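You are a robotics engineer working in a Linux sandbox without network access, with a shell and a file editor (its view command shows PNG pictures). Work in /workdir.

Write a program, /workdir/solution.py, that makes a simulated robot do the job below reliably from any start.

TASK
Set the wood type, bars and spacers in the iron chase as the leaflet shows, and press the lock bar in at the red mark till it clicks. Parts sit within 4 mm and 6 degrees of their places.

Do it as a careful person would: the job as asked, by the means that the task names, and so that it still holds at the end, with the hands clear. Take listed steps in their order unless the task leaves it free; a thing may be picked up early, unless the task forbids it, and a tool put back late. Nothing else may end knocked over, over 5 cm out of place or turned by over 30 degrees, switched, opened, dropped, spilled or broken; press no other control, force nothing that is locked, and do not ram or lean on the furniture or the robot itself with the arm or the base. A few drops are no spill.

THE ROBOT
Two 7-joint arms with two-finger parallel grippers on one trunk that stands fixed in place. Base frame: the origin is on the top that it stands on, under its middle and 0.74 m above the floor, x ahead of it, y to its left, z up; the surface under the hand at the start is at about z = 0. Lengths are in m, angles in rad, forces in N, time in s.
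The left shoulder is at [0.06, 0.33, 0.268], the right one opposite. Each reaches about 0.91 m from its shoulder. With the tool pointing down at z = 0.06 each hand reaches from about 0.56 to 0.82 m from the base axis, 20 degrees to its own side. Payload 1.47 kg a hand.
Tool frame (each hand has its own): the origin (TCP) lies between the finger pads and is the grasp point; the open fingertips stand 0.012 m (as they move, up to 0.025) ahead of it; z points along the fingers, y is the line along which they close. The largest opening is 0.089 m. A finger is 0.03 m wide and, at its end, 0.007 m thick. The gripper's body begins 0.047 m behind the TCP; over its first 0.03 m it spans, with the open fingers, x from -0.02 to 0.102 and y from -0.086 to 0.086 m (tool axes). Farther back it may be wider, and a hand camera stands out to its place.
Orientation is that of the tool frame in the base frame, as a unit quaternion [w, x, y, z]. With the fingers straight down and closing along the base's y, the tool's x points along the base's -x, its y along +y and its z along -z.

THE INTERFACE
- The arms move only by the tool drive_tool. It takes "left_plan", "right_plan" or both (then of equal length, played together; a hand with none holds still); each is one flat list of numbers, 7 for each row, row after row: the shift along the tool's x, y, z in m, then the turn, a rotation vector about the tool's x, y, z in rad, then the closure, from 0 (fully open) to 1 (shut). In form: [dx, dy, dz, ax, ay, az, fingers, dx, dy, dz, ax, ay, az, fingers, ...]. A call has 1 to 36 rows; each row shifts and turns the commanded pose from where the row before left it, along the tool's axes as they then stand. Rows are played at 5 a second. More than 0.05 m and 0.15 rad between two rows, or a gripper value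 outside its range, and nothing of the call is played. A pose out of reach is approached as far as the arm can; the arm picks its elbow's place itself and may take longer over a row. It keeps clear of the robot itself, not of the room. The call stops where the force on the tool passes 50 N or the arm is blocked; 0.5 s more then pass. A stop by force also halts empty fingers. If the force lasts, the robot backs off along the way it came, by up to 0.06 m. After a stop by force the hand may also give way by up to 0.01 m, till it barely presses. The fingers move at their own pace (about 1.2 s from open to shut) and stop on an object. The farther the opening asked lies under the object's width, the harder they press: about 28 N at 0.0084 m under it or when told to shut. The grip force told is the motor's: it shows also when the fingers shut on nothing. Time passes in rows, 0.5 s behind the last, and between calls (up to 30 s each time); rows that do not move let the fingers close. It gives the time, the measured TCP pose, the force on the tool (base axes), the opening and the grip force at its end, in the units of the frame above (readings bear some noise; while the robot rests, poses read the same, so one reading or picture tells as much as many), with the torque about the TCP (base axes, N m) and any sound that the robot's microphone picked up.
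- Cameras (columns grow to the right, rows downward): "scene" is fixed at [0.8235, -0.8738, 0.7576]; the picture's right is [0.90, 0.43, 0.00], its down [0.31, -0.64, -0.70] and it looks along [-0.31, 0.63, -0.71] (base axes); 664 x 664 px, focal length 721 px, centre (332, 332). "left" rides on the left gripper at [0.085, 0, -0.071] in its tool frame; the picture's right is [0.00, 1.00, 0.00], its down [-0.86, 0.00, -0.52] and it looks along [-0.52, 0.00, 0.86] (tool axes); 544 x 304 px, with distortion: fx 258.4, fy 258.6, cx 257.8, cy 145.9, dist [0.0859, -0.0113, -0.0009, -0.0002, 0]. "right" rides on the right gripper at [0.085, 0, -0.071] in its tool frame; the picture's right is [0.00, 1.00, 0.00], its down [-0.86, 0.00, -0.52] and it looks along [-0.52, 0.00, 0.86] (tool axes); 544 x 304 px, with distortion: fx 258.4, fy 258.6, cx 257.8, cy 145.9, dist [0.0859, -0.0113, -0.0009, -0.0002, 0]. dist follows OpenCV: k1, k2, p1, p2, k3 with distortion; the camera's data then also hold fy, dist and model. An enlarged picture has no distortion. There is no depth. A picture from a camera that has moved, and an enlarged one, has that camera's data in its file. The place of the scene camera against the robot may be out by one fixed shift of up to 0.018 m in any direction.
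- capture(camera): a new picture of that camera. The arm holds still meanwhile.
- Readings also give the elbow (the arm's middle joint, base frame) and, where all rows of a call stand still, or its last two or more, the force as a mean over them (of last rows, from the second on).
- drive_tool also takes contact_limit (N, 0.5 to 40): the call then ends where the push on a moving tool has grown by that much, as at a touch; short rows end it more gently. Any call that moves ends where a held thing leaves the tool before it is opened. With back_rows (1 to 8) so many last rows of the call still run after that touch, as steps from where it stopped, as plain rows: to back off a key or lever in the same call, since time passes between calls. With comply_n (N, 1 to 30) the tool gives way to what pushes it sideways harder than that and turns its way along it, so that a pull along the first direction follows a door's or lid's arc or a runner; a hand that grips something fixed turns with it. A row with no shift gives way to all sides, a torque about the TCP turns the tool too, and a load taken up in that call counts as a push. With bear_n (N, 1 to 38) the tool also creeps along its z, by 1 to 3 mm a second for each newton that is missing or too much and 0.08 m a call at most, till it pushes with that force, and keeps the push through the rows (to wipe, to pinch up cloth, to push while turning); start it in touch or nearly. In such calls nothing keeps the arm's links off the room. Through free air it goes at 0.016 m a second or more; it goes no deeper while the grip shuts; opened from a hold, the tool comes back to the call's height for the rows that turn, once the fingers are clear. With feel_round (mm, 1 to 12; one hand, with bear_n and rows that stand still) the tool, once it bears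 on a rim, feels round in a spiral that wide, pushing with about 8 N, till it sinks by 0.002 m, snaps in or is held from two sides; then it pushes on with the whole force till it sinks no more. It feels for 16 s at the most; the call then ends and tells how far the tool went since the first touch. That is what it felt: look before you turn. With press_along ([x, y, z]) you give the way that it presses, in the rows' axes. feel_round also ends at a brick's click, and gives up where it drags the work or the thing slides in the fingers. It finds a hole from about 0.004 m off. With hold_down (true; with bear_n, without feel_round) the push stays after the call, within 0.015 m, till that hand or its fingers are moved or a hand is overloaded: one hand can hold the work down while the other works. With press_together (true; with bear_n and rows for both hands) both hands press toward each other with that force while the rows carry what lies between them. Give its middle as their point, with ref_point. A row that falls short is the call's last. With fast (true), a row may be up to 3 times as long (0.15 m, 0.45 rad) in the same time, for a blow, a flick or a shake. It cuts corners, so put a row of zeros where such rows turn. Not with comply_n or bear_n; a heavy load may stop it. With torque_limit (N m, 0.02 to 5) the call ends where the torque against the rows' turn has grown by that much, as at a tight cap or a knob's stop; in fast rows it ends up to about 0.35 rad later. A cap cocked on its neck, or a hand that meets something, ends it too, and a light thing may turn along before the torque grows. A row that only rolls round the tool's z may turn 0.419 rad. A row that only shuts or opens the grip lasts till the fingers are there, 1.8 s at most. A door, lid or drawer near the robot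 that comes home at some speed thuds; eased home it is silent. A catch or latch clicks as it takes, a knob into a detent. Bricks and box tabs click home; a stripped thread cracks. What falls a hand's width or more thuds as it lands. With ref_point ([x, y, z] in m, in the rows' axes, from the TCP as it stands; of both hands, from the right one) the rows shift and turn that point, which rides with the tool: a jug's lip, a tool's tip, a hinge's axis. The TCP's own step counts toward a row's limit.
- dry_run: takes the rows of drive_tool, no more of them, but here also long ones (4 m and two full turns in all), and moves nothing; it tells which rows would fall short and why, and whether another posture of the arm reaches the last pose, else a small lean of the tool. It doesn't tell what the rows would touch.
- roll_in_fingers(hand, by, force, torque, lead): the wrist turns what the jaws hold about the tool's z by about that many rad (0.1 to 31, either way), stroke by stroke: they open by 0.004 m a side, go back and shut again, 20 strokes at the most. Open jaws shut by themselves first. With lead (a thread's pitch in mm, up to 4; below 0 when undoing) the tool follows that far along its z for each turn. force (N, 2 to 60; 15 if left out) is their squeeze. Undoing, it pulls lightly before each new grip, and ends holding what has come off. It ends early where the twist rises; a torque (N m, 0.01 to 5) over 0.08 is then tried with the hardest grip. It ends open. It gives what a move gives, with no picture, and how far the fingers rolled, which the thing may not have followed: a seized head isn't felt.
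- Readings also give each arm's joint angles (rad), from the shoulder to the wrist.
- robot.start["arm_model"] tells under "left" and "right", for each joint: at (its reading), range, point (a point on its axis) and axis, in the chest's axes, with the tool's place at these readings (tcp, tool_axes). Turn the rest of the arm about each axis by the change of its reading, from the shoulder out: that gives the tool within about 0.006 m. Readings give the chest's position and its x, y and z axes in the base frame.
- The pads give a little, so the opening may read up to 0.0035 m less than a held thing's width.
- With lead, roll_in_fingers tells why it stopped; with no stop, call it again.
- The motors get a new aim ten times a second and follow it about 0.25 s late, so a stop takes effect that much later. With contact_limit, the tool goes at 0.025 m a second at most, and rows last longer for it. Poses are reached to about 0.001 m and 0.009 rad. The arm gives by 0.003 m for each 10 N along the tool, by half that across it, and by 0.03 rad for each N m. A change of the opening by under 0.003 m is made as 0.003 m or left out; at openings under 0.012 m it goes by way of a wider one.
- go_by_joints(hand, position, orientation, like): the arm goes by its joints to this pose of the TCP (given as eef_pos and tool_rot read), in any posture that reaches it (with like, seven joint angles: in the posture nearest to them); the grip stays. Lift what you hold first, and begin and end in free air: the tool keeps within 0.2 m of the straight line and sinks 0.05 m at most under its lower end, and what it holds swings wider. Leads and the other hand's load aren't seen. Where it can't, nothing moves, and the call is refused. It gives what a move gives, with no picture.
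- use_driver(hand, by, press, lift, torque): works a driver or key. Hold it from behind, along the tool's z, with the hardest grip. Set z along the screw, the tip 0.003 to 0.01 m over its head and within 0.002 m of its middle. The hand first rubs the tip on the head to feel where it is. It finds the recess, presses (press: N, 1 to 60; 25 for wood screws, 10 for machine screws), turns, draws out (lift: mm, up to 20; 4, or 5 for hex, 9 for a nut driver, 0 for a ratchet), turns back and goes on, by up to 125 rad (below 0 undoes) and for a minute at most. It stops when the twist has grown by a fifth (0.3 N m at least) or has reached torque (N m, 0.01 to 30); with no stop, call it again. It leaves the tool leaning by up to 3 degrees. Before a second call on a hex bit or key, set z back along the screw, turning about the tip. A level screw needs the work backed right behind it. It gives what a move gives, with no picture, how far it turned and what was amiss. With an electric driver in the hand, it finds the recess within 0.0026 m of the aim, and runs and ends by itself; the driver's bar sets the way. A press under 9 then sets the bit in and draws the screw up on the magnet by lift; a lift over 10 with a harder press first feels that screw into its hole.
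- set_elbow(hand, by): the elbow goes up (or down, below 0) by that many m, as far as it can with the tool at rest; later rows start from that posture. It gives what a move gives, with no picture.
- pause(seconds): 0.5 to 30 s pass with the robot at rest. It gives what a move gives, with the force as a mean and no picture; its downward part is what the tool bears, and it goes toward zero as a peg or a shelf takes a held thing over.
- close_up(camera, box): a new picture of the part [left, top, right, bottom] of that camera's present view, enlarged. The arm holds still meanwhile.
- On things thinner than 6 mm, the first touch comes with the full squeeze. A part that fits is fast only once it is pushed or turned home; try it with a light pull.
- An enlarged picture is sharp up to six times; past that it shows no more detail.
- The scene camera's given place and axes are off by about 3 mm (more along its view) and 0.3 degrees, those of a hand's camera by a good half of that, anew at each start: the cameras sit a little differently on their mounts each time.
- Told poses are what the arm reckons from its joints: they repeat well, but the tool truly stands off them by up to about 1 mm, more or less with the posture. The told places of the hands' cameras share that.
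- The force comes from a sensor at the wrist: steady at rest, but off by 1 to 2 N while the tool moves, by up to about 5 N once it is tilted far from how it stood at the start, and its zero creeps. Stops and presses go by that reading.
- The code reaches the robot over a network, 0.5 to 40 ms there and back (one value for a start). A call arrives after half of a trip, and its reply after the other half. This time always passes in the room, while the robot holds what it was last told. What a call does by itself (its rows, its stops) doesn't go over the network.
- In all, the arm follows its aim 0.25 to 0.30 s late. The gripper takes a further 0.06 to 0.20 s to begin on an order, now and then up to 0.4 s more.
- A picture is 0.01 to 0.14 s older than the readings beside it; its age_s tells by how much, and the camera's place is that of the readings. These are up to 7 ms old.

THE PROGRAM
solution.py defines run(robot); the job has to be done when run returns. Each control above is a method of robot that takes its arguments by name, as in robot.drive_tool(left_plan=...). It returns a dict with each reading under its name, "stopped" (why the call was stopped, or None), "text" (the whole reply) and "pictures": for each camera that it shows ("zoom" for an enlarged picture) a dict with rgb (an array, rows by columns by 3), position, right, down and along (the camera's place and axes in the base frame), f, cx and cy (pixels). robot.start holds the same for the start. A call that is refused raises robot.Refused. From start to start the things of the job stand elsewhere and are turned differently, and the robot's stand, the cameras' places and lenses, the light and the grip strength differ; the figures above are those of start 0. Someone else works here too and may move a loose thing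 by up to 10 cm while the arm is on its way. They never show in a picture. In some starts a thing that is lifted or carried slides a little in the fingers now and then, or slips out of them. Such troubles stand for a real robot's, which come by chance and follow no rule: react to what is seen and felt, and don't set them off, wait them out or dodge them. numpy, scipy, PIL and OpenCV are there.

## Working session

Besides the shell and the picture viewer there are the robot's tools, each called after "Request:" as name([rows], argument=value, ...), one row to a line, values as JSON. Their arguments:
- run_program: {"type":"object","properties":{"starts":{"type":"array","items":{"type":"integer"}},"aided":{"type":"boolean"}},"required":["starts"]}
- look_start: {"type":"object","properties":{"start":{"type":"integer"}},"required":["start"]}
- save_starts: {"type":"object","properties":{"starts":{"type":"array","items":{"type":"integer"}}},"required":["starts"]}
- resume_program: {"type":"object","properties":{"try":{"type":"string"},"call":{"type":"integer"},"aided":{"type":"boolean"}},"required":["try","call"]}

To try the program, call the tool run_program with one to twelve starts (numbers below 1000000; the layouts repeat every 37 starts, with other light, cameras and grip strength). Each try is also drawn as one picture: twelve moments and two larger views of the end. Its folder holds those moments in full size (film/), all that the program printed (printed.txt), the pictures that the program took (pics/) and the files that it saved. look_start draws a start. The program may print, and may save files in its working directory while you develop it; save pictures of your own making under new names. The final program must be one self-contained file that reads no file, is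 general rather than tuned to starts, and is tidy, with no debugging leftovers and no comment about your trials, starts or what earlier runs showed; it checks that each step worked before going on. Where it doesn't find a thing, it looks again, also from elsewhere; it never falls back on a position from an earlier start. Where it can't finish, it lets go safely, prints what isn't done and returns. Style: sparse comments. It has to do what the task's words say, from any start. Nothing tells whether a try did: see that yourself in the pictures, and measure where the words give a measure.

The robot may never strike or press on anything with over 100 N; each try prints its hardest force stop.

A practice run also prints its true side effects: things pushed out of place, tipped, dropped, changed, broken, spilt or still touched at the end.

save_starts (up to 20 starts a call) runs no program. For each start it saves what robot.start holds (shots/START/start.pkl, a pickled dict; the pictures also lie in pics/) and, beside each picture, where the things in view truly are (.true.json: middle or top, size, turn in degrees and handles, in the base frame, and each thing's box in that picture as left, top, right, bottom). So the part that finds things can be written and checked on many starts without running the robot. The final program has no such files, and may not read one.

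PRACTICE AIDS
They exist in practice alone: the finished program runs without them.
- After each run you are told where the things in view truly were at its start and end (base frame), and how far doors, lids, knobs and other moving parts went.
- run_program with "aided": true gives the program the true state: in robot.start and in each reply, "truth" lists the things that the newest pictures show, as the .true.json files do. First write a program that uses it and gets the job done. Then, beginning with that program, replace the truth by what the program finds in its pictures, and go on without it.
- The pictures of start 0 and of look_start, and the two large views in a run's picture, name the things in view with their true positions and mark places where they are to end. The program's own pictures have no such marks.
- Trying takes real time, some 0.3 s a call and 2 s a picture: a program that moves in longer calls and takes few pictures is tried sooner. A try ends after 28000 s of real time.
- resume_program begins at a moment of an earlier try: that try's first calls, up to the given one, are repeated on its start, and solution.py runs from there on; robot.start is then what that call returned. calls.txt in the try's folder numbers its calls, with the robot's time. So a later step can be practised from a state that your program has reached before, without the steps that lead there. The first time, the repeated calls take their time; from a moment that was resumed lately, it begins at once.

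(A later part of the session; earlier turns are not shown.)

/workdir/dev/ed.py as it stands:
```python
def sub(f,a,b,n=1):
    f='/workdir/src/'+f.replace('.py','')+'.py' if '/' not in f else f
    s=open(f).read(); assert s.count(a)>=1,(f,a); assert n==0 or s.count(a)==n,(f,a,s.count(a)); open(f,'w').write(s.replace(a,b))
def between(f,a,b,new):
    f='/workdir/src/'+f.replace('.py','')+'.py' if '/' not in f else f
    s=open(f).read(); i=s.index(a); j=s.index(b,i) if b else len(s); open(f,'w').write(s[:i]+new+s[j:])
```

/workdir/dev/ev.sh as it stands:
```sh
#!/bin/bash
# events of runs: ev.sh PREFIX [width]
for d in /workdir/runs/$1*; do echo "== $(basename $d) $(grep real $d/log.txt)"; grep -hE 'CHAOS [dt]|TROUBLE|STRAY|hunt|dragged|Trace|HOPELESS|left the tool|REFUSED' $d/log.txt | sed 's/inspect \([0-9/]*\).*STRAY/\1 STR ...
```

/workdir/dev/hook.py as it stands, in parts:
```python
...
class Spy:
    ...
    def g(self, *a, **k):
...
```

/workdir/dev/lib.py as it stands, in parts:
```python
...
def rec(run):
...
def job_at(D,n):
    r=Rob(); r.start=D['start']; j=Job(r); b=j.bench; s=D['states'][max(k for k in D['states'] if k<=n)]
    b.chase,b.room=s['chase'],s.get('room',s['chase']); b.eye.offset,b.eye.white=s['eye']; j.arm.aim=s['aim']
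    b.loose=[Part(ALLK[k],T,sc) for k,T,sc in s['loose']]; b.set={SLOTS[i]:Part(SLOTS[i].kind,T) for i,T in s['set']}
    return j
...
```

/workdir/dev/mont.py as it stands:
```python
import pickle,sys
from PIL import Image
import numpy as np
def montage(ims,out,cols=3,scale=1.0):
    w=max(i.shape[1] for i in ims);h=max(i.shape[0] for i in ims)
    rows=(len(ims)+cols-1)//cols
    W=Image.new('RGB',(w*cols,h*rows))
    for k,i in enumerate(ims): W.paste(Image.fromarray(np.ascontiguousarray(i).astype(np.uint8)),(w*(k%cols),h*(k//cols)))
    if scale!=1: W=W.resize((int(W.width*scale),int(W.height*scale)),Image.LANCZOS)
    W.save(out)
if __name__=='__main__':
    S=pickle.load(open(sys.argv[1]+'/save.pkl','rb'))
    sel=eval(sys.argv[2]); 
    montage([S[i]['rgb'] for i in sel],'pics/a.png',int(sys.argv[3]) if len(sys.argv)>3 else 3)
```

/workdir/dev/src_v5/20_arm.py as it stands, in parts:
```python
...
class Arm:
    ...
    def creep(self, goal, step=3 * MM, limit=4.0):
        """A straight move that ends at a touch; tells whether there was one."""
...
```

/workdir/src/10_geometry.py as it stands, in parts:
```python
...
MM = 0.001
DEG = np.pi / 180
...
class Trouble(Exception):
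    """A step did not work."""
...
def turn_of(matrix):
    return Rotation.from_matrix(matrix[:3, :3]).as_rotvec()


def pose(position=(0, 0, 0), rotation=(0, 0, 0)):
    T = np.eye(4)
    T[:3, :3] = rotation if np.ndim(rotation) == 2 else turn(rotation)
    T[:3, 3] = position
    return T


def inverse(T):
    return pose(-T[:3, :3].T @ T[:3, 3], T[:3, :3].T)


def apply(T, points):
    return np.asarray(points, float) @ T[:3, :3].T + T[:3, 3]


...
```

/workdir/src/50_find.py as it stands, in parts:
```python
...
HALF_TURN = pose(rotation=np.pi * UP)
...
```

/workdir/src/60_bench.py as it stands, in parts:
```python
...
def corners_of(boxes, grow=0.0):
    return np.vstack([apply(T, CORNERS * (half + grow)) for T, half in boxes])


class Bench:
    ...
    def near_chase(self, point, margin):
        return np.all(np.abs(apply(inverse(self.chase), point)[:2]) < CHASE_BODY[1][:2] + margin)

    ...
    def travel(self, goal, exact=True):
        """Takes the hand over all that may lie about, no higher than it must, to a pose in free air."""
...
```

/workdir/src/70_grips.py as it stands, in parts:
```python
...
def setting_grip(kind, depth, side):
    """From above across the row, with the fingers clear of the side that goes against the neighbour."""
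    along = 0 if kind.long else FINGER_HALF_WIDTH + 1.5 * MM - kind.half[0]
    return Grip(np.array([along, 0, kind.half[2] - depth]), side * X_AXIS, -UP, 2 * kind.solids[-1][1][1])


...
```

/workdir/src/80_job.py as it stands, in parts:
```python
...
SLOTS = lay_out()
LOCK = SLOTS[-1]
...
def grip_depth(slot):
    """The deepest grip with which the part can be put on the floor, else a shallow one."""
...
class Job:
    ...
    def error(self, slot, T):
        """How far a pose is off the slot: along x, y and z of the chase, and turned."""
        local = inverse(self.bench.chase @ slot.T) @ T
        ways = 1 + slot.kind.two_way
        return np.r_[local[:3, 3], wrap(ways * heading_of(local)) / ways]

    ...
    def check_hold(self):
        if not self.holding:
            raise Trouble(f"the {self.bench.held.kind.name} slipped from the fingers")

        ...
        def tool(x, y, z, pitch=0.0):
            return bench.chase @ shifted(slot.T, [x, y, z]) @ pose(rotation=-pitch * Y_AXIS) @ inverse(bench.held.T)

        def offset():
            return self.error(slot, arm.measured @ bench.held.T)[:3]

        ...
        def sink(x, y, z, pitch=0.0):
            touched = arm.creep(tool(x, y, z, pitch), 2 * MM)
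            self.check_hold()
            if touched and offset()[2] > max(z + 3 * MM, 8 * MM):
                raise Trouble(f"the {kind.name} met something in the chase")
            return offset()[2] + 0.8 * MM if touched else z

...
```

Request:
resume_program(try="029_start54", call=698, aided=true)

```text
start 54: the program ran to its end; ended at 1344 s after 94 calls; force stops 0; side effects: none; picture: runs/030_start54/film.png
truly, at the start (base frame, m): furniture bar middle [0.402, -0.249, 0.018], turned -45.0 degrees; blank spacer middle [0.745, -0.413, 0.018], turned -93.0 degrees; poster letter o middle [0.892, -0.523, 0.021], turned -122.0 degrees; poster letter p middle [0.495, -0.229, 0.021], turned -74.0 degrees; poster letter e middle [0.401, -0.049, 0.021], turned 134.0 degrees; poster letter n middle [0.827, -0.6, 0.021], turned -29.0 degrees; blank spacer middle [0.752, -0.523, 0.018], turned -53.0 degrees; furniture bar middle [0.727, -0.574, 0.018], turned -45.0 degrees; poster letter s middle [0.544, -0.201, 0.021], turned -138.0 degrees; poster letter t middle [0.725, -0.477, 0.021], turned -45.0 degrees; poster letter u middle [0.436, -0.095, 0.021], turned 131.0 degrees; poster letter d middle [0.828, -0.47, 0.021], turned -42.0 degrees; poster letter i middle [0.341, -0.12, 0.021], turned -32.0 degrees; poster letter o middle [0.416, -0.174, 0.021], turned -161.0 degrees; furniture bar middle [0.333, -0.305, 0.017], turned -71.0 degrees; lock bar middle [0.674, -0.588, 0.02], turned -35.0 degrees
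truly, at the end (base frame, m): furniture bar middle [0.555, -0.421, 0.023], turned -45.0 degrees; blank spacer middle [0.575, -0.311, 0.023], turned -45.0 degrees; poster letter o middle [0.533, -0.356, 0.026], turned -45.0 degrees; poster letter p middle [0.628, -0.363, 0.026], turned -45.0 degrees; poster letter e middle [0.61, -0.346, 0.026], turned -45.0 degrees; poster letter n middle [0.592, -0.328, 0.026], turned -45.0 degrees; blank spacer middle [0.664, -0.399, 0.023], turned 135.0 degrees; furniture bar middle [0.642, -0.334, 0.023], turned -45.0 degrees; poster letter s middle [0.618, -0.441, 0.026], turned -45.0 degrees; poster letter t middle [0.6, -0.423, 0.026], turned -45.0 degrees; poster letter u middle [0.582, -0.404, 0.026], turned -45.0 degrees; poster letter d middle [0.562, -0.385, 0.026], turned -45.0 degrees; poster letter i middle [0.548, -0.371, 0.026], turned -45.0 degrees; poster letter o middle [0.647, -0.383, 0.026], turned 135.0 degrees; furniture bar middle [0.598, -0.378, 0.023], turned -45.0 degrees; lock bar middle [0.541, -0.435, 0.025], turned -45.0 degrees
The forme is set and the lock bar has clicked.
```

```bash
cd /workdir/dev; grep -v '^      #' ../runs/030_start54/log.txt | cut -c1-150 | head -14; ./ev.sh 029 100 | grep -vE 'CHAOS|stopped on its way|hunt|dragged bar'
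cat > q2.py <<'E'
from lib import *
R,P,S,D=rec('021_start19'); j=job_at(D,257); b=j.bench
part=[p for p in b.loose if p.kind.name=='spacer' and b.near_chase(p.place,0.04)][0]
print([(s.kind.name,np.round(apply(inverse(b.room),p.place)*1e3)) for s,p in b.set.items()], (corners_of(part.solids)[:,2].max()-b.chase[2,3])*1e3)
E
python3 q2.py
```

```text
#698 survey 2 bar(-105,-4,4 t0 0.74) lock(201,-66,12 t69 0.80)
#702 t=1192 SLOT 14 bar(-105,-4,4 t0 0.76) loose 2 TRUE-EST [0.3 0.7 0.3] yaw 0 tilt 180
   #707 dragged bar(-104,-64,4 t0 0.76)
#711 t=1219 SLOT 14 bar(-104,-62,4 t0 0.77) loose 2 TRUE-EST [-0.2  0.1  0.3] yaw -0 tilt 180
   #717 picked bar open 42 width 16.0 read 16.0 lean 0 TRUE-EST [-0.1 -0.2  0.3] yaw 0 tilt 180
   #721 released [  50.3 -244.2   -5.5] [ -0.2  -0.1 179.8]
   #721 staged [  50.  -245.    -5.5] [  0.   0. 180.]
#725 t=1243 SLOT 14 bar(51,-245,-5 t0 0.91) loose 2 
   #731 picked bar open 34 width 16.0 read 16.0 lean 0 
   #733 held [0. 0. 0.] [0. 0. 0.] 0.83 TRUE-EST [ 0.1 -0.   0.4] yaw -0 tilt 180
   #740 released [  0.1 -10.7   4. ] [ 0.2 -0.1 -0.2]
   #746 pushed 14 back [0.1 1.4] opening 33
   #750 inspect 15/15 ba(-0.2,0.8,-0.0|0.51) ba(0.4,1.4,-0.1|0.94) TRUE-EST [-0.   0.3  0.1] yaw 0 tilt 180 
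#758 t=1287 SLOT 15 lock(202,-84,6 t0 0.84) loose 1 TRUE-EST [ 0.5 -0.  -0.2] yaw -0 tilt 0
== 029_start37 real 1424 s
 #45 pick TROUBLE the bar is no longer where it was
 #185 drive row 23 (right hand): the held thing left the tool [0.1, 0.3, -0.2]
 #322 drive row 5 (right hand): the held thing left the tool [0.2, 0.2, 0.0]
 #322 pick TROUBLE the O slipped from the fingers
 #713 drive row 4 (right hand): the held thing left the tool [-0.5, 0.3, -0.3]
 #713 pick TROUBLE the bar slipped from the fingers
 #758 drive row 7 (right hand): the held thing left the tool [-0.8, 0.6, 0.0]
== 029_start39 real 1488 s
 #383 drive row 9 (right hand): the held thing left the tool [0.2, -1.0, -0.1]
 #753 drive row 4 (right hand): the held thing left the tool [0.3, -2.0, -0.7]
 #753 pick TROUBLE the bar slipped from the fingers
== 029_start54 real 1888 s
 #328 pick TROUBLE the spacer is no longer where it was
 #468 pick TROUBLE the O is no longer where it was
HOPELESS a step failed again and again Trace
== 029_start55 real 1679 s
 #75 touch_top TROUBLE the spacer is no longer where it was
 #122 drive row 22 (right hand): the held thing left the tool [0.2, -0.3, 0.3]
 #292 pick TROUBLE the spacer is no longer where it was
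 #369 drive row 9 (right hand): the held thing left the tool [-0.1, -0.4, 0.2]
 #419 drive row 4 (right hand): the held thing left the tool [-0.1, -0.3, 0.0]
 #419 pick TROUBLE the bar slipped from the fingers
 #712 10/11 STRAY D(-20,-17,12 t0 0.14)
 #862 lower TROUBLE the lock met something in the chase
[('bar', array([-0., 72.,  9.])), ('spacer', array([-64.,  41.,   9.])), ('N', array([-39.,  42.,  12.])), ('E', array([-14.,  42.,  12.])), ('P', array([12., 41., 12.])), ('O', array([38., 42., 12.]))] 20.992700414835433
```

```bash
cd /workdir/dev; cat > q3.py <<'E'
from lib import *
for run,a,b in (('028_start42',749,755),('028_start42',782,788),('028_start42',816,822),('029_start55',856,862)):
    R,P,S,D=rec(run); j=job_at(D,a); C=j.bench.chase; g=setting_grip(LOCK.kind,grip_depth(LOCK),1)
    print(run,'bar14',j.error(SLOTS[14],j.bench.set[SLOTS[14]].T)[:2]*1e3,'depth',grip_depth(LOCK))
    for n in range(a,b+1):
        name,k,r=R[n]
        if name!='drive_tool': continue
        T=pose(r['right_eef_pos'],Rotation.from_quat(np.roll(r['right_tool_rot'],-1)).as_matrix())
        L=inverse(C@LOCK.T)@T@inverse(g.T); v=turn_of(L if L[0,0]>0 else L@HALF_TURN)/DEG
        print('  ',n,np.round(L[:3,3]*1e3,1),np.round(v,1),'touch' if r['stopped'] else '     ',np.round(np.array(r['right_contact_force'])@C[:3,:3],1))
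E
python3 q3.py
```

```text
028_start42 bar14 [-0.01  1.82] depth 0.006
   749 [ 2.9 -2.5 27.2] [ 0.  -0.  -0.2]       [-0.4  0.6 -1.1]
   750 [ 1.4 -2.7 15.3] [ 0.  -0.  -0.2]       [-0.3  0.3 -1.1]
   751 [ 2.1  0.  15.6] [ 0.  -0.  -0.2]       [-0.4  0.2 -1. ]
   752 [ 1.8  0.7 14.8] [-0.  -2.4  0.2]       [-0.2  0.2 -1.3]
   753 [-1.6  0.5 15.1] [-0.  -2.4  0.2] touch [0.7 0.4 0.1]
   754 [-0.7  0.2 11.7] [-0.1  0.1 -0.1]       [ 1.4 -0.3  0.8]
   755 [-0.1  1.1 10.9] [-0.   0.1 -0.2] touch [ 0.5  0.2 -0.1]
028_start42 bar14 [-0.43  1.77] depth 0.006
   782 [ 3.1 -3.  25.4] [-0.1 -0.1  0.3]       [-0.1  0.5 -1.3]
   783 [ 3.7 -2.8 13.8] [-0.2 -0.4  0.3]       [ 0.2  0.8 -0.3]
   784 [ 2.2 -2.  13.6] [-0.1 -0.   0.3] touch [-1.1  0.5  0.3]
   785 [ 2.7 -1.7 14.4] [ 0.1 -1.1 -0. ] touch [-0.   0.4 -1. ]
   786 [-0.5 -2.6 14.6] [-0.  -1.1 -0.1] touch [ 0.5  0.4 -0.5]
   787 [ 0.2 -0.8 11.8] [ 0.2 -0.4 -0. ] touch [0.7 2.5 0. ]
   788 [-0.2 -0.7 12. ] [ 0.1 -0.9 -0.1] touch [ 2.   3.8 -1.6]
028_start42 bar14 [-0.38  1.87] depth 0.006
   816 [ 3.3 -3.  24.7] [-0.2  0.2  0.1]       [-0.2  0.9 -1.2]
   817 [ 2.6 -2.8 13.5] [ 0.2 -0.2  0.1]       [ 0.2  0.6 -1.2]
   818 [ 2.2  0.4 13.5] [ 0.2 -0.2  0.1]       [-0.1  0.7 -1.2]
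   819 [ 2.5  0.8 13.1] [-0.2 -2.9  0.1]       [ 0.4  0.7 -1.2]
   820 [-0.8  0.4 12.7] [-0.1 -3.1  0.1]       [ 2.6 -0.1 -1.4]
   821 [-0.3  0.4  9.7] [-0.  -0.5  0.1]       [ 1.7  0.6 -1. ]
   822 [-0.1  0.4  1.7] [-0.  -0.5  0.1]       [ 0.6  0.7 -1.1]
029_start55 bar14 [-0.41  1.59] depth 0.006
   856 [ 3.1 -2.9 26.5] [ 0.3 -0.  -0.1]       [-0.1 -0.6 -1. ]
   857 [ 2.5 -2.7 14.6] [0.2 0.1 0. ]       [ 0.1 -0.6 -1. ]
   858 [ 3.4  0.7 15.3] [ 0.3 -0.   0. ]       [-0.1 -0.6 -1.2]
   859 [ 2.4  0.4 14.3] [-0.  -2.6 -0.1]       [ 0.1 -0.6 -1. ]
   860 [-0.5  0.8 14.4] [ 0.2 -2.8 -0.1]       [ 2.5  0.1 -1.2]
   861 [ 0.3  0.4 10.9] [0.1 0.  0. ]       [-0.1 -0.4 -1.2]
   862 [ 0.7  0.6 10.3] [0.1 0.  0. ] touch [-0.1 -0.6 -1. ]
```

```bash
cd /workdir/dev; python3 - <<'E'
from ed import *
between('80_job','        def sink(x','        bench.travel(tool(3 * MM','''        def sink(x, y, z, pitch=0.0):
            for limit in (4.0, 6.0):
                touched = arm.creep(tool(x, y, z, pitch), 2 * MM, limit)
                self.check_hold()
                if not touched or offset()[2] < max(z + 3 * MM, 8 * MM):
                    return offset()[2] + 0.8 * MM if touched else z
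            raise Trouble(f"the {kind.name} met something in the chase")

''')
E
python3 build.py chaos 7 1 5
```

```text
2094 lines
```

Request:
run_program(starts=[38,40,44,47,51,52], aided=true)

```text
start 38: the program ran to its end; ended at 1920 s after 1034 calls; force stops 0; side effects: none; picture: runs/031_start38/film.png
truly, at the start (base frame, m): furniture bar middle [0.366, -0.214, 0.018], turned -45.0 degrees; blank spacer middle [0.745, -0.387, 0.018], turned -47.0 degrees; poster letter o middle [0.841, -0.483, 0.021], turned -53.0 degrees; poster letter p middle [0.464, -0.215, 0.021], turned -45.0 degrees; poster letter e middle [0.375, -0.042, 0.021], turned 91.0 degrees; poster letter n middle [0.815, -0.541, 0.021], turned -152.0 degrees; blank spacer middle [0.738, -0.489, 0.018], turned -39.0 degrees; furniture bar middle [0.692, -0.539, 0.018], turned -45.0 degrees; poster letter s middle [0.497, -0.121, 0.021], turned 171.0 degrees; poster letter t middle [0.69, -0.441, 0.021], turned -45.0 degrees; poster letter u middle [0.441, -0.083, 0.021], turned 176.0 degrees; poster letter d middle [0.793, -0.435, 0.021], turned -42.0 degrees; poster letter i middle [0.392, -0.133, 0.021], turned -59.0 degrees; poster letter o middle [0.416, -0.167, 0.021], turned -45.0 degrees; furniture bar middle [0.32, -0.269, 0.018], turned -77.0 degrees; lock bar middle [0.648, -0.628, 0.018], turned -67.0 degrees
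truly, at the end (base frame, m): furniture bar middle [0.52, -0.385, 0.023], turned 135.0 degrees; blank spacer middle [0.54, -0.276, 0.023], turned -45.0 degrees; poster letter o middle [0.611, -0.347, 0.026], turned -45.0 degrees; poster letter p middle [0.593, -0.328, 0.026], turned -45.0 degrees; poster letter e middle [0.575, -0.31, 0.026], turned -45.0 degrees; poster letter n middle [0.557, -0.293, 0.026], turned -45.0 degrees; blank spacer middle [0.629, -0.364, 0.023], turned -45.0 degrees; furniture bar middle [0.607, -0.299, 0.023], turned -45.0 degrees; poster letter s middle [0.583, -0.405, 0.026], turned -45.0 degrees; poster letter t middle [0.565, -0.387, 0.026], turned -45.0 degrees; poster letter u middle [0.546, -0.369, 0.026], turned -45.0 degrees; poster letter d middle [0.527, -0.349, 0.026], turned -45.0 degrees; poster letter i middle [0.513, -0.335, 0.026], turned 135.0 degrees; poster letter o middle [0.498, -0.32, 0.026], turned 135.0 degrees; furniture bar middle [0.563, -0.342, 0.023], turned -45.0 degrees; lock bar middle [0.506, -0.399, 0.025], turned -45.0 degrees
The forme is set and the lock bar has clicked.

start 40: the program ran to its end; ended at 1507 s after 883 calls; force stops 0; side effects: none; picture: runs/031_start40/film.png
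truly, at the start (base frame, m): furniture bar middle [0.331, -0.178, 0.018], turned -45.0 degrees; blank spacer middle [0.683, -0.331, 0.018], turned 141.0 degrees; poster letter o middle [0.834, -0.537, 0.021], turned -135.0 degrees; poster letter p middle [0.429, -0.18, 0.021], turned -45.0 degrees; poster letter e middle [0.401, -0.019, 0.021], turned -92.0 degrees; poster letter n middle [0.771, -0.495, 0.021], turned -117.0 degrees; blank spacer middle [0.703, -0.454, 0.018], turned -39.0 degrees; furniture bar middle [0.656, -0.503, 0.018], turned -45.0 degrees; poster letter s middle [0.503, -0.143, 0.021], turned -172.0 degrees; poster letter t middle [0.655, -0.406, 0.021], turned -45.0 degrees; poster letter d middle [0.757, -0.4, 0.021], turned -42.0 degrees; poster letter i middle [0.332, -0.083, 0.021], turned -45.0 degrees; poster letter o middle [0.38, -0.132, 0.021], turned -45.0 degrees; furniture bar middle [0.295, -0.214, 0.018], turned -45.0 degrees; lock bar middle [0.624, -0.569, 0.02], turned -64.0 degrees; iron chase middle [0.52, -0.315, 0.019], turned -45.0 degrees
truly, at the end (base frame, m): furniture bar middle [0.571, -0.264, 0.023], turned 135.0 degrees; blank spacer middle [0.504, -0.24, 0.023], turned -45.0 degrees; poster letter o middle [0.463, -0.286, 0.026], turned 135.0 degrees; poster letter p middle [0.557, -0.293, 0.026], turned -45.0 degrees; poster letter e middle [0.539, -0.275, 0.026], turned -45.0 degrees; poster letter n middle [0.521, -0.257, 0.026], turned 135.0 degrees; blank spacer middle [0.593, -0.329, 0.023], turned -45.0 degrees; furniture bar middle [0.484, -0.35, 0.023], turned 135.0 degrees; poster letter s middle [0.548, -0.371, 0.026], turned -45.0 degrees; poster letter t middle [0.53, -0.352, 0.026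], turned -45.0 degrees; poster letter u middle [0.511, -0.334, 0.026], turned -45.0 degrees; poster letter d middle [0.492, -0.315, 0.026], turned -45.0 degrees; poster letter i middle [0.478, -0.3, 0.026], turned -45.0 degrees; poster letter o middle [0.576, -0.312, 0.026], turned -45.0 degrees; furniture bar middle [0.528, -0.307, 0.023], turned -45.0 degrees; lock bar middle [0.47, -0.364, 0.025], turned -45.0 degrees
The forme is set and the lock bar has clicked.

start 44: the program ran to its end; ended at 1923 s after 1070 calls; force stops 1, the hardest at 50 N; side effects: none; picture: runs/031_start44/film.png
truly, at the start (base frame, m): furniture bar middle [0.293, -0.155, 0.018], turned 137.0 degrees; blank spacer middle [0.682, -0.325, 0.018], turned 161.0 degrees; poster letter o middle [0.88, -0.456, 0.02], turned -5.0 degrees; poster letter p middle [0.436, -0.214, 0.021], turned 165.0 degrees; poster letter e middle [0.315, -0.04, 0.021], turned 130.0 degrees; poster letter n middle [0.751, -0.502, 0.021], turned -44.0 degrees; blank spacer middle [0.707, -0.471, 0.018], turned 68.0 degrees; furniture bar middle [0.641, -0.472, 0.018], turned -40.0 degrees; poster letter s middle [0.494, -0.155, 0.021], turned 45.0 degrees; poster letter t middle [0.655, -0.406, 0.021], turned -45.0 degrees; poster letter u middle [0.373, -0.054, 0.021], turned 47.0 degrees; poster letter d middle [0.757, -0.4, 0.021], turned -42.0 degrees; poster letter i middle [0.332, -0.083, 0.021], turned -45.0 degrees; poster letter o middle [0.358, -0.137, 0.021], turned 125.0 degrees; furniture bar middle [0.295, -0.214, 0.018], turned -45.0 degrees; lock bar middle [0.59, -0.564, 0.019], turned -173.0 degrees
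truly, at the end (base frame, m): furniture bar middle [0.527, -0.307, 0.023], turned 135.0 degrees; blank spacer middle [0.504, -0.24, 0.023], turned -45.0 degrees; poster letter o middle [0.463, -0.286, 0.026], turned 135.0 degrees; poster letter p middle [0.557, -0.292, 0.026], turned -45.0 degrees; poster letter e middle [0.539, -0.275, 0.026], turned -45.0 degrees; poster letter n middle [0.521, -0.257, 0.026], turned -45.0 degrees; blank spacer middle [0.595, -0.33, 0.023], turned 135.0 degrees; furniture bar middle [0.485, -0.35, 0.023], turned -45.0 degrees; poster letter s middle [0.548, -0.37, 0.026], turned -45.0 degrees; poster letter t middle [0.53, -0.352, 0.026], turned -45.0 degrees; poster letter u middle [0.511, -0.334, 0.026], turned -45.0 degrees; poster letter d middle [0.492, -0.315, 0.026], turned -45.0 degrees; poster letter i middle [0.478, -0.3, 0.026], turned 135.0 degrees; poster letter o middle [0.577, -0.313, 0.026], turned -46.0 degrees; furniture bar middle [0.571, -0.263, 0.023], turned -45.0 degrees; lock bar middle [0.47, -0.364, 0.025], turned 135.0 degrees
The forme is set and the lock bar has clicked.

start 47: the program ran to its end; ended at 2474 s after 1254 calls; force stops 0; side effects: none; picture: runs/031_start47/film.png
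truly, at the start (base frame, m): furniture bar middle [0.296, -0.214, 0.018], turned -45.0 degrees; blank spacer middle [0.674, -0.387, 0.018], turned -47.0 degrees; poster letter o middle [0.778, -0.475, 0.021], turned -158.0 degrees; poster letter p middle [0.387, -0.239, 0.021], turned 103.0 degrees; poster letter e middle [0.284, -0.071, 0.021], turned 167.0 degrees; poster letter n middle [0.724, -0.559, 0.021], turned 142.0 degrees; blank spacer middle [0.668, -0.489, 0.018], turned -39.0 degrees; furniture bar middle [0.621, -0.539, 0.018], turned -45.0 degrees; poster letter s middle [0.429, -0.184, 0.021], turned 179.0 degrees; poster letter t middle [0.619, -0.441, 0.021], turned -45.0 degrees; poster letter u middle [0.409, -0.112, 0.021], turned 87.0 degrees; poster letter d middle [0.722, -0.435, 0.021], turned -42.0 degrees; poster letter i middle [0.302, -0.145, 0.021], turned -52.0 degrees; poster letter o middle [0.345, -0.167, 0.021], turned -45.0 degrees; furniture bar middle [0.24, -0.278, 0.017], turned 168.0 degrees; lock bar middle [0.585, -0.575, 0.02], turned -45.0 degrees
truly, at the end (base frame, m): furniture bar middle [0.492, -0.342, 0.023], turned -45.0 degrees; blank spacer middle [0.469, -0.275, 0.023], turned -45.0 degrees; poster letter o middle [0.428, -0.321, 0.026], turned -45.0 degrees; poster letter p middle [0.522, -0.329, 0.026], turned -45.0 degrees; poster letter e middle [0.504, -0.311, 0.026], turned -45.0 degrees; poster letter n middle [0.486, -0.293, 0.026], turned 135.0 degrees; blank spacer middle [0.559, -0.366, 0.023], turned -45.0 degrees; furniture bar middle [0.536, -0.299, 0.023], turned -45.0 degrees; poster letter s middle [0.512, -0.405, 0.026], turned -45.0 degrees; poster letter t middle [0.494, -0.387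, 0.026], turned -45.0 degrees; poster letter u middle [0.476, -0.369, 0.026], turned -45.0 degrees; poster letter d middle [0.457, -0.35, 0.026], turned -45.0 degrees; poster letter i middle [0.442, -0.335, 0.026], turned 135.0 degrees; poster letter o middle [0.541, -0.348, 0.026], turned 135.0 degrees; furniture bar middle [0.449, -0.385, 0.023], turned 135.0 degrees; lock bar middle [0.435, -0.4, 0.025], turned -45.0 degrees
The forme is set and the lock bar has clicked.

start 51: the program ran to its end; ended at 2014 s after 1084 calls; force stops 0; side effects: none; picture: runs/031_start51/film.png
truly, at the start (base frame, m): furniture bar middle [0.331, -0.178, 0.018], turned -45.0 degrees; blank spacer middle [0.694, -0.306, 0.018], turned -150.0 degrees; poster letter o middle [0.865, -0.481, 0.021], turned -156.0 degrees; poster letter p middle [0.414, -0.17, 0.021], turned -33.0 degrees; poster letter e middle [0.371, -0.02, 0.021], turned 95.0 degrees; poster letter n middle [0.771, -0.541, 0.021], turned -97.0 degrees; blank spacer middle [0.713, -0.452, 0.018], turned -24.0 degrees; furniture bar middle [0.656, -0.503, 0.018], turned -45.0 degrees; poster letter s middle [0.49, -0.135, 0.021], turned -44.0 degrees; poster letter t middle [0.645, -0.417, 0.021], turned -134.0 degrees; poster letter d middle [0.757, -0.4, 0.021], turned -42.0 degrees; poster letter i middle [0.332, -0.083, 0.021], turned -45.0 degrees; poster letter o middle [0.354, -0.127, 0.021], turned 177.0 degrees; furniture bar middle [0.295, -0.214, 0.018], turned -45.0 degrees; lock bar middle [0.581, -0.518, 0.02], turned -29.0 degrees; iron chase middle [0.52, -0.315, 0.019], turned -45.0 degrees
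truly, at the end (base frame, m): furniture bar middle [0.528, -0.307, 0.023], turned 135.0 degrees; blank spacer middle [0.504, -0.24, 0.023], turned -45.0 degrees; poster letter o middle [0.463, -0.286, 0.026], turned -45.0 degrees; poster letter p middle [0.558, -0.294, 0.026], turned -45.0 degrees; poster letter e middle [0.54, -0.276, 0.026], turned -45.0 degrees; poster letter n middle [0.522, -0.258, 0.026], turned 135.0 degrees; blank spacer middle [0.594, -0.33, 0.023], turned 135.0 degrees; furniture bar middle [0.484, -0.35, 0.023], turned -45.0 degrees; poster letter s middle [0.548, -0.37, 0.026], turned -45.0 degrees; poster letter t middle [0.529, -0.352, 0.026], turned -45.0 degrees; poster letter u middle [0.511, -0.333, 0.026], turned -45.0 degrees; poster letter d middle [0.492, -0.314, 0.026], turned -45.0 degrees; poster letter i middle [0.477, -0.3, 0.026], turned 135.0 degrees; poster letter o middle [0.577, -0.313, 0.026], turned 135.0 degrees; furniture bar middle [0.571, -0.263, 0.023], turned -45.0 degrees; lock bar middle [0.47, -0.364, 0.025], turned -45.0 degrees
The forme is set and the lock bar has clicked.

start 52: the program ran to its end; ended at 1547 s after 874 calls; force stops 1, the hardest at 50 N; side effects: none; picture: runs/031_start52/film.png
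truly, at the start (base frame, m): furniture bar middle [0.331, -0.178, 0.018], turned -45.0 degrees; blank spacer middle [0.704, -0.33, 0.018], turned -3.0 degrees; poster letter o middle [0.856, -0.484, 0.021], turned 92.0 degrees; poster letter p middle [0.404, -0.179, 0.021], turned 160.0 degrees; poster letter e middle [0.387, -0.029, 0.021], turned -47.0 degrees; poster letter n middle [0.76, -0.579, 0.021], turned 18.0 degrees; blank spacer middle [0.703, -0.43, 0.018], turned 24.0 degrees; furniture bar middle [0.656, -0.503, 0.018], turned -45.0 degrees; poster letter s middle [0.484, -0.147, 0.021], turned -82.0 degrees; poster letter t middle [0.655, -0.406, 0.021], turned -45.0 degrees; poster letter u middle [0.433, -0.086, 0.021], turned 161.0 degrees; poster letter d middle [0.757, -0.4, 0.021], turned -42.0 degrees; poster letter i middle [0.314, -0.041, 0.021], turned -2.0 degrees; poster letter o middle [0.38, -0.132, 0.021], turned -45.0 degrees; furniture bar middle [0.295, -0.214, 0.018], turned -45.0 degrees; lock bar middle [0.61, -0.569, 0.02], turned -13.0 degrees
truly, at the end (base frame, m): furniture bar middle [0.528, -0.307, 0.023], turned -45.0 degrees; blank spacer middle [0.504, -0.24, 0.023], turned -45.0 degrees; poster letter o middle [0.463, -0.285, 0.026], turned 135.0 degrees; poster letter p middle [0.557, -0.293, 0.026], turned -45.0 degrees; poster letter e middle [0.539, -0.275, 0.026], turned -45.0 degrees; poster letter n middle [0.521, -0.257, 0.026], turned 135.0 degrees; blank spacer middle [0.595, -0.33, 0.023], turned -45.0 degrees; furniture bar middle [0.571, -0.263, 0.023], turned -45.0 degrees; poster letter s middle [0.548, -0.37, 0.026], turned -45.0 degrees; poster letter t middle [0.53, -0.352, 0.026], turned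 -45.0 degrees; poster letter u middle [0.511, -0.333, 0.026], turned -45.0 degrees; poster letter d middle [0.492, -0.314, 0.026], turned -45.0 degrees; poster letter i middle [0.478, -0.3, 0.026], turned -45.0 degrees; poster letter o middle [0.576, -0.312, 0.026], turned -45.0 degrees; furniture bar middle [0.484, -0.35, 0.023], turned -45.0 degrees; lock bar middle [0.47, -0.364, 0.025], turned -45.0 degrees
The forme is set and the lock bar has clicked.
```

```bash
cd /workdir/dev; ./ev.sh 031 100 | grep -vE 'CHAOS drop|stopped on its way|hunt|left the tool' | cut -c1-90; for r in 44 52; do grep -n -B5 -A2 'passed\|50 N' ../runs/031_start$r/log.txt | cut -c1-170; done
```

```text
== 031_start38 real 2172 s
 CHAOS took out 2 N with 5 set, to [ -42.9 -160. -12. ]
 #246 4/5 STRAY N(-40,41,12 t0 0.28)
== 031_start40 real 1639 s
 CHAOS took out 4 P with 6 set, to [ 62.1 -160. -12. ]
 #302 touch_top TROUBLE the spacer is no longer where it was
 #348 3/6 STRAY E(-17,40,12 t0 0.32) P(12,40,12 t0 0.21) O(39,41,12 t0 0.10)
== 031_start44 real 2105 s
 #316 pick TROUBLE the spacer slipped from the fingers
 #345 pick TROUBLE the spacer is no longer where it was
 #358 pick TROUBLE the spacer is no longer where it was
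 #369 pick TROUBLE the spacer is no longer where it was
 #424 pick TROUBLE the spacer is no longer where it was
 #488 pick TROUBLE the fingers met something at the spacer
 CHAOS took out 5 O with 7 set, to [ 29.3 -160. -12. ]
 #557 5/7 STRAY P(9,41,12 t0 0.26) O(40,42,12 t0 0.32)
== 031_start47 real 3037 s
 #76 touch_top TROUBLE the spacer is no longer where it was
 #209 pick TROUBLE the P is no longer where it was
 #352 3/5 STRAY N(-41,41,12 t0 0.49) E(-14,40,12 t0 0.35)
 #369 dragged N(-16,-21,12 t0 0.77)
 #396 dragged P(35,-0,12 t0 0.73)
 #438 3/4 STRAY P(7,40,12 t0 0.54)
 #587 pick TROUBLE the fingers missed the spacer
 #603 pick TROUBLE the fingers missed the spacer
 #618 pick TROUBLE the fingers met something at the spacer
 CHAOS took out 3 E with 7 set, to [ 0. -55. 2.]
 #720 5/7 STRAY N(-40,44,12 t0 0.07) E(-12,41,12 t0 0.40)
 #781 lower TROUBLE the N met something in the chase
 #811 lower TROUBLE the N met something in the chase
 #839 lower TROUBLE the N met something in the chase
== 031_start51 real 2245 s
 #400 pick TROUBLE the fingers met something at the spacer
 #414 pick TROUBLE the fingers met something at the spacer
 #428 pick TROUBLE the fingers met something at the spacer
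 CHAOS took out 2 N with 8 set, to [ 0. -55. 2.]
 #548 8/9 STRAY N(-41,40,12 t0 0.30)
== 031_start52 real 1696 s
 CHAOS took out 4 P with 6 set, to [ -27.7 -160. -12. ]
 #330 pick TROUBLE the fingers met something at the spacer
 #344 pick TROUBLE the fingers met something at the spacer
 #401 6/7 STRAY P(12,42,12 t0 0.46)
277-#994 t=1808 SLOT 14 bar(171,-12,4 t0 0.84) loose 2 TRUE-EST [-0.9  1.7  0.4] yaw 0 tilt 0
278-   #1000 picked bar open 34 width 16.0 read 15.9 lean 0 TRUE-EST [-0.1  1.5  0.4] yaw 0 tilt 0
279-   #1002 held [0. 0. 0.] [0. 0. 0.] 0.86 TRUE-EST [-0.5  0.5 -0. ] yaw 0 tilt 0
280-      #1005 drive cont=3.0 row 6 touch  [-0.8, 0.1, 2.1]
281-   #1009 released [  0.  -10.5   5.1] [ 0.   0.  -0.1]
282:      #1012 drive cont=4.0 row 8 (right hand): the force on the tool passed its limit at 50 N (the readings are from after the stop)  [-1.4, 0.6, 1.9]
283-   #1013 pushed 14 back [  0.  -10.5] opening 33
284-      #1015 go_by    [-2.2, 0.8, 2.9]
78-   #295 picked O open 54 width 45.0 read 45.0 lean 0 TRUE-EST [ 0.6 -0.5  0.4] yaw 0 tilt 0
79-   #297 held [0. 0. 0.] [0. 0. 0.] 0.76 TRUE-EST [0.3 0.2 0.1] yaw 0 tilt 0
80-   #302 released [ -0.6 -10.2   0.1] [ 0.1  0.  -0.2]
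81-   #308 pushed 5 back [-0.6  1.1] opening 0
82-   #312 inspect 6/6 O(-0.5,0.7,-0.1|0.91) TRUE-EST [ 0.4 -0.8  0.3] yaw -0 tilt 0 
83:      #316 drive  row 1 (right hand): the force on the tool passed its limit at 50 N (the readings are from after the stop)  [-0.6, -0.1, 2.1]
84-   CHAOS took out 4 P with 6 set, to [ -27.7 -160.   -12. ]
85-#325 t=587 SLOT 6 spacer(212,50,21 t97 0.86) loose 10 TRUE-EST [ -0.8  -2.5 -16.9] yaw 90 tilt 0
```

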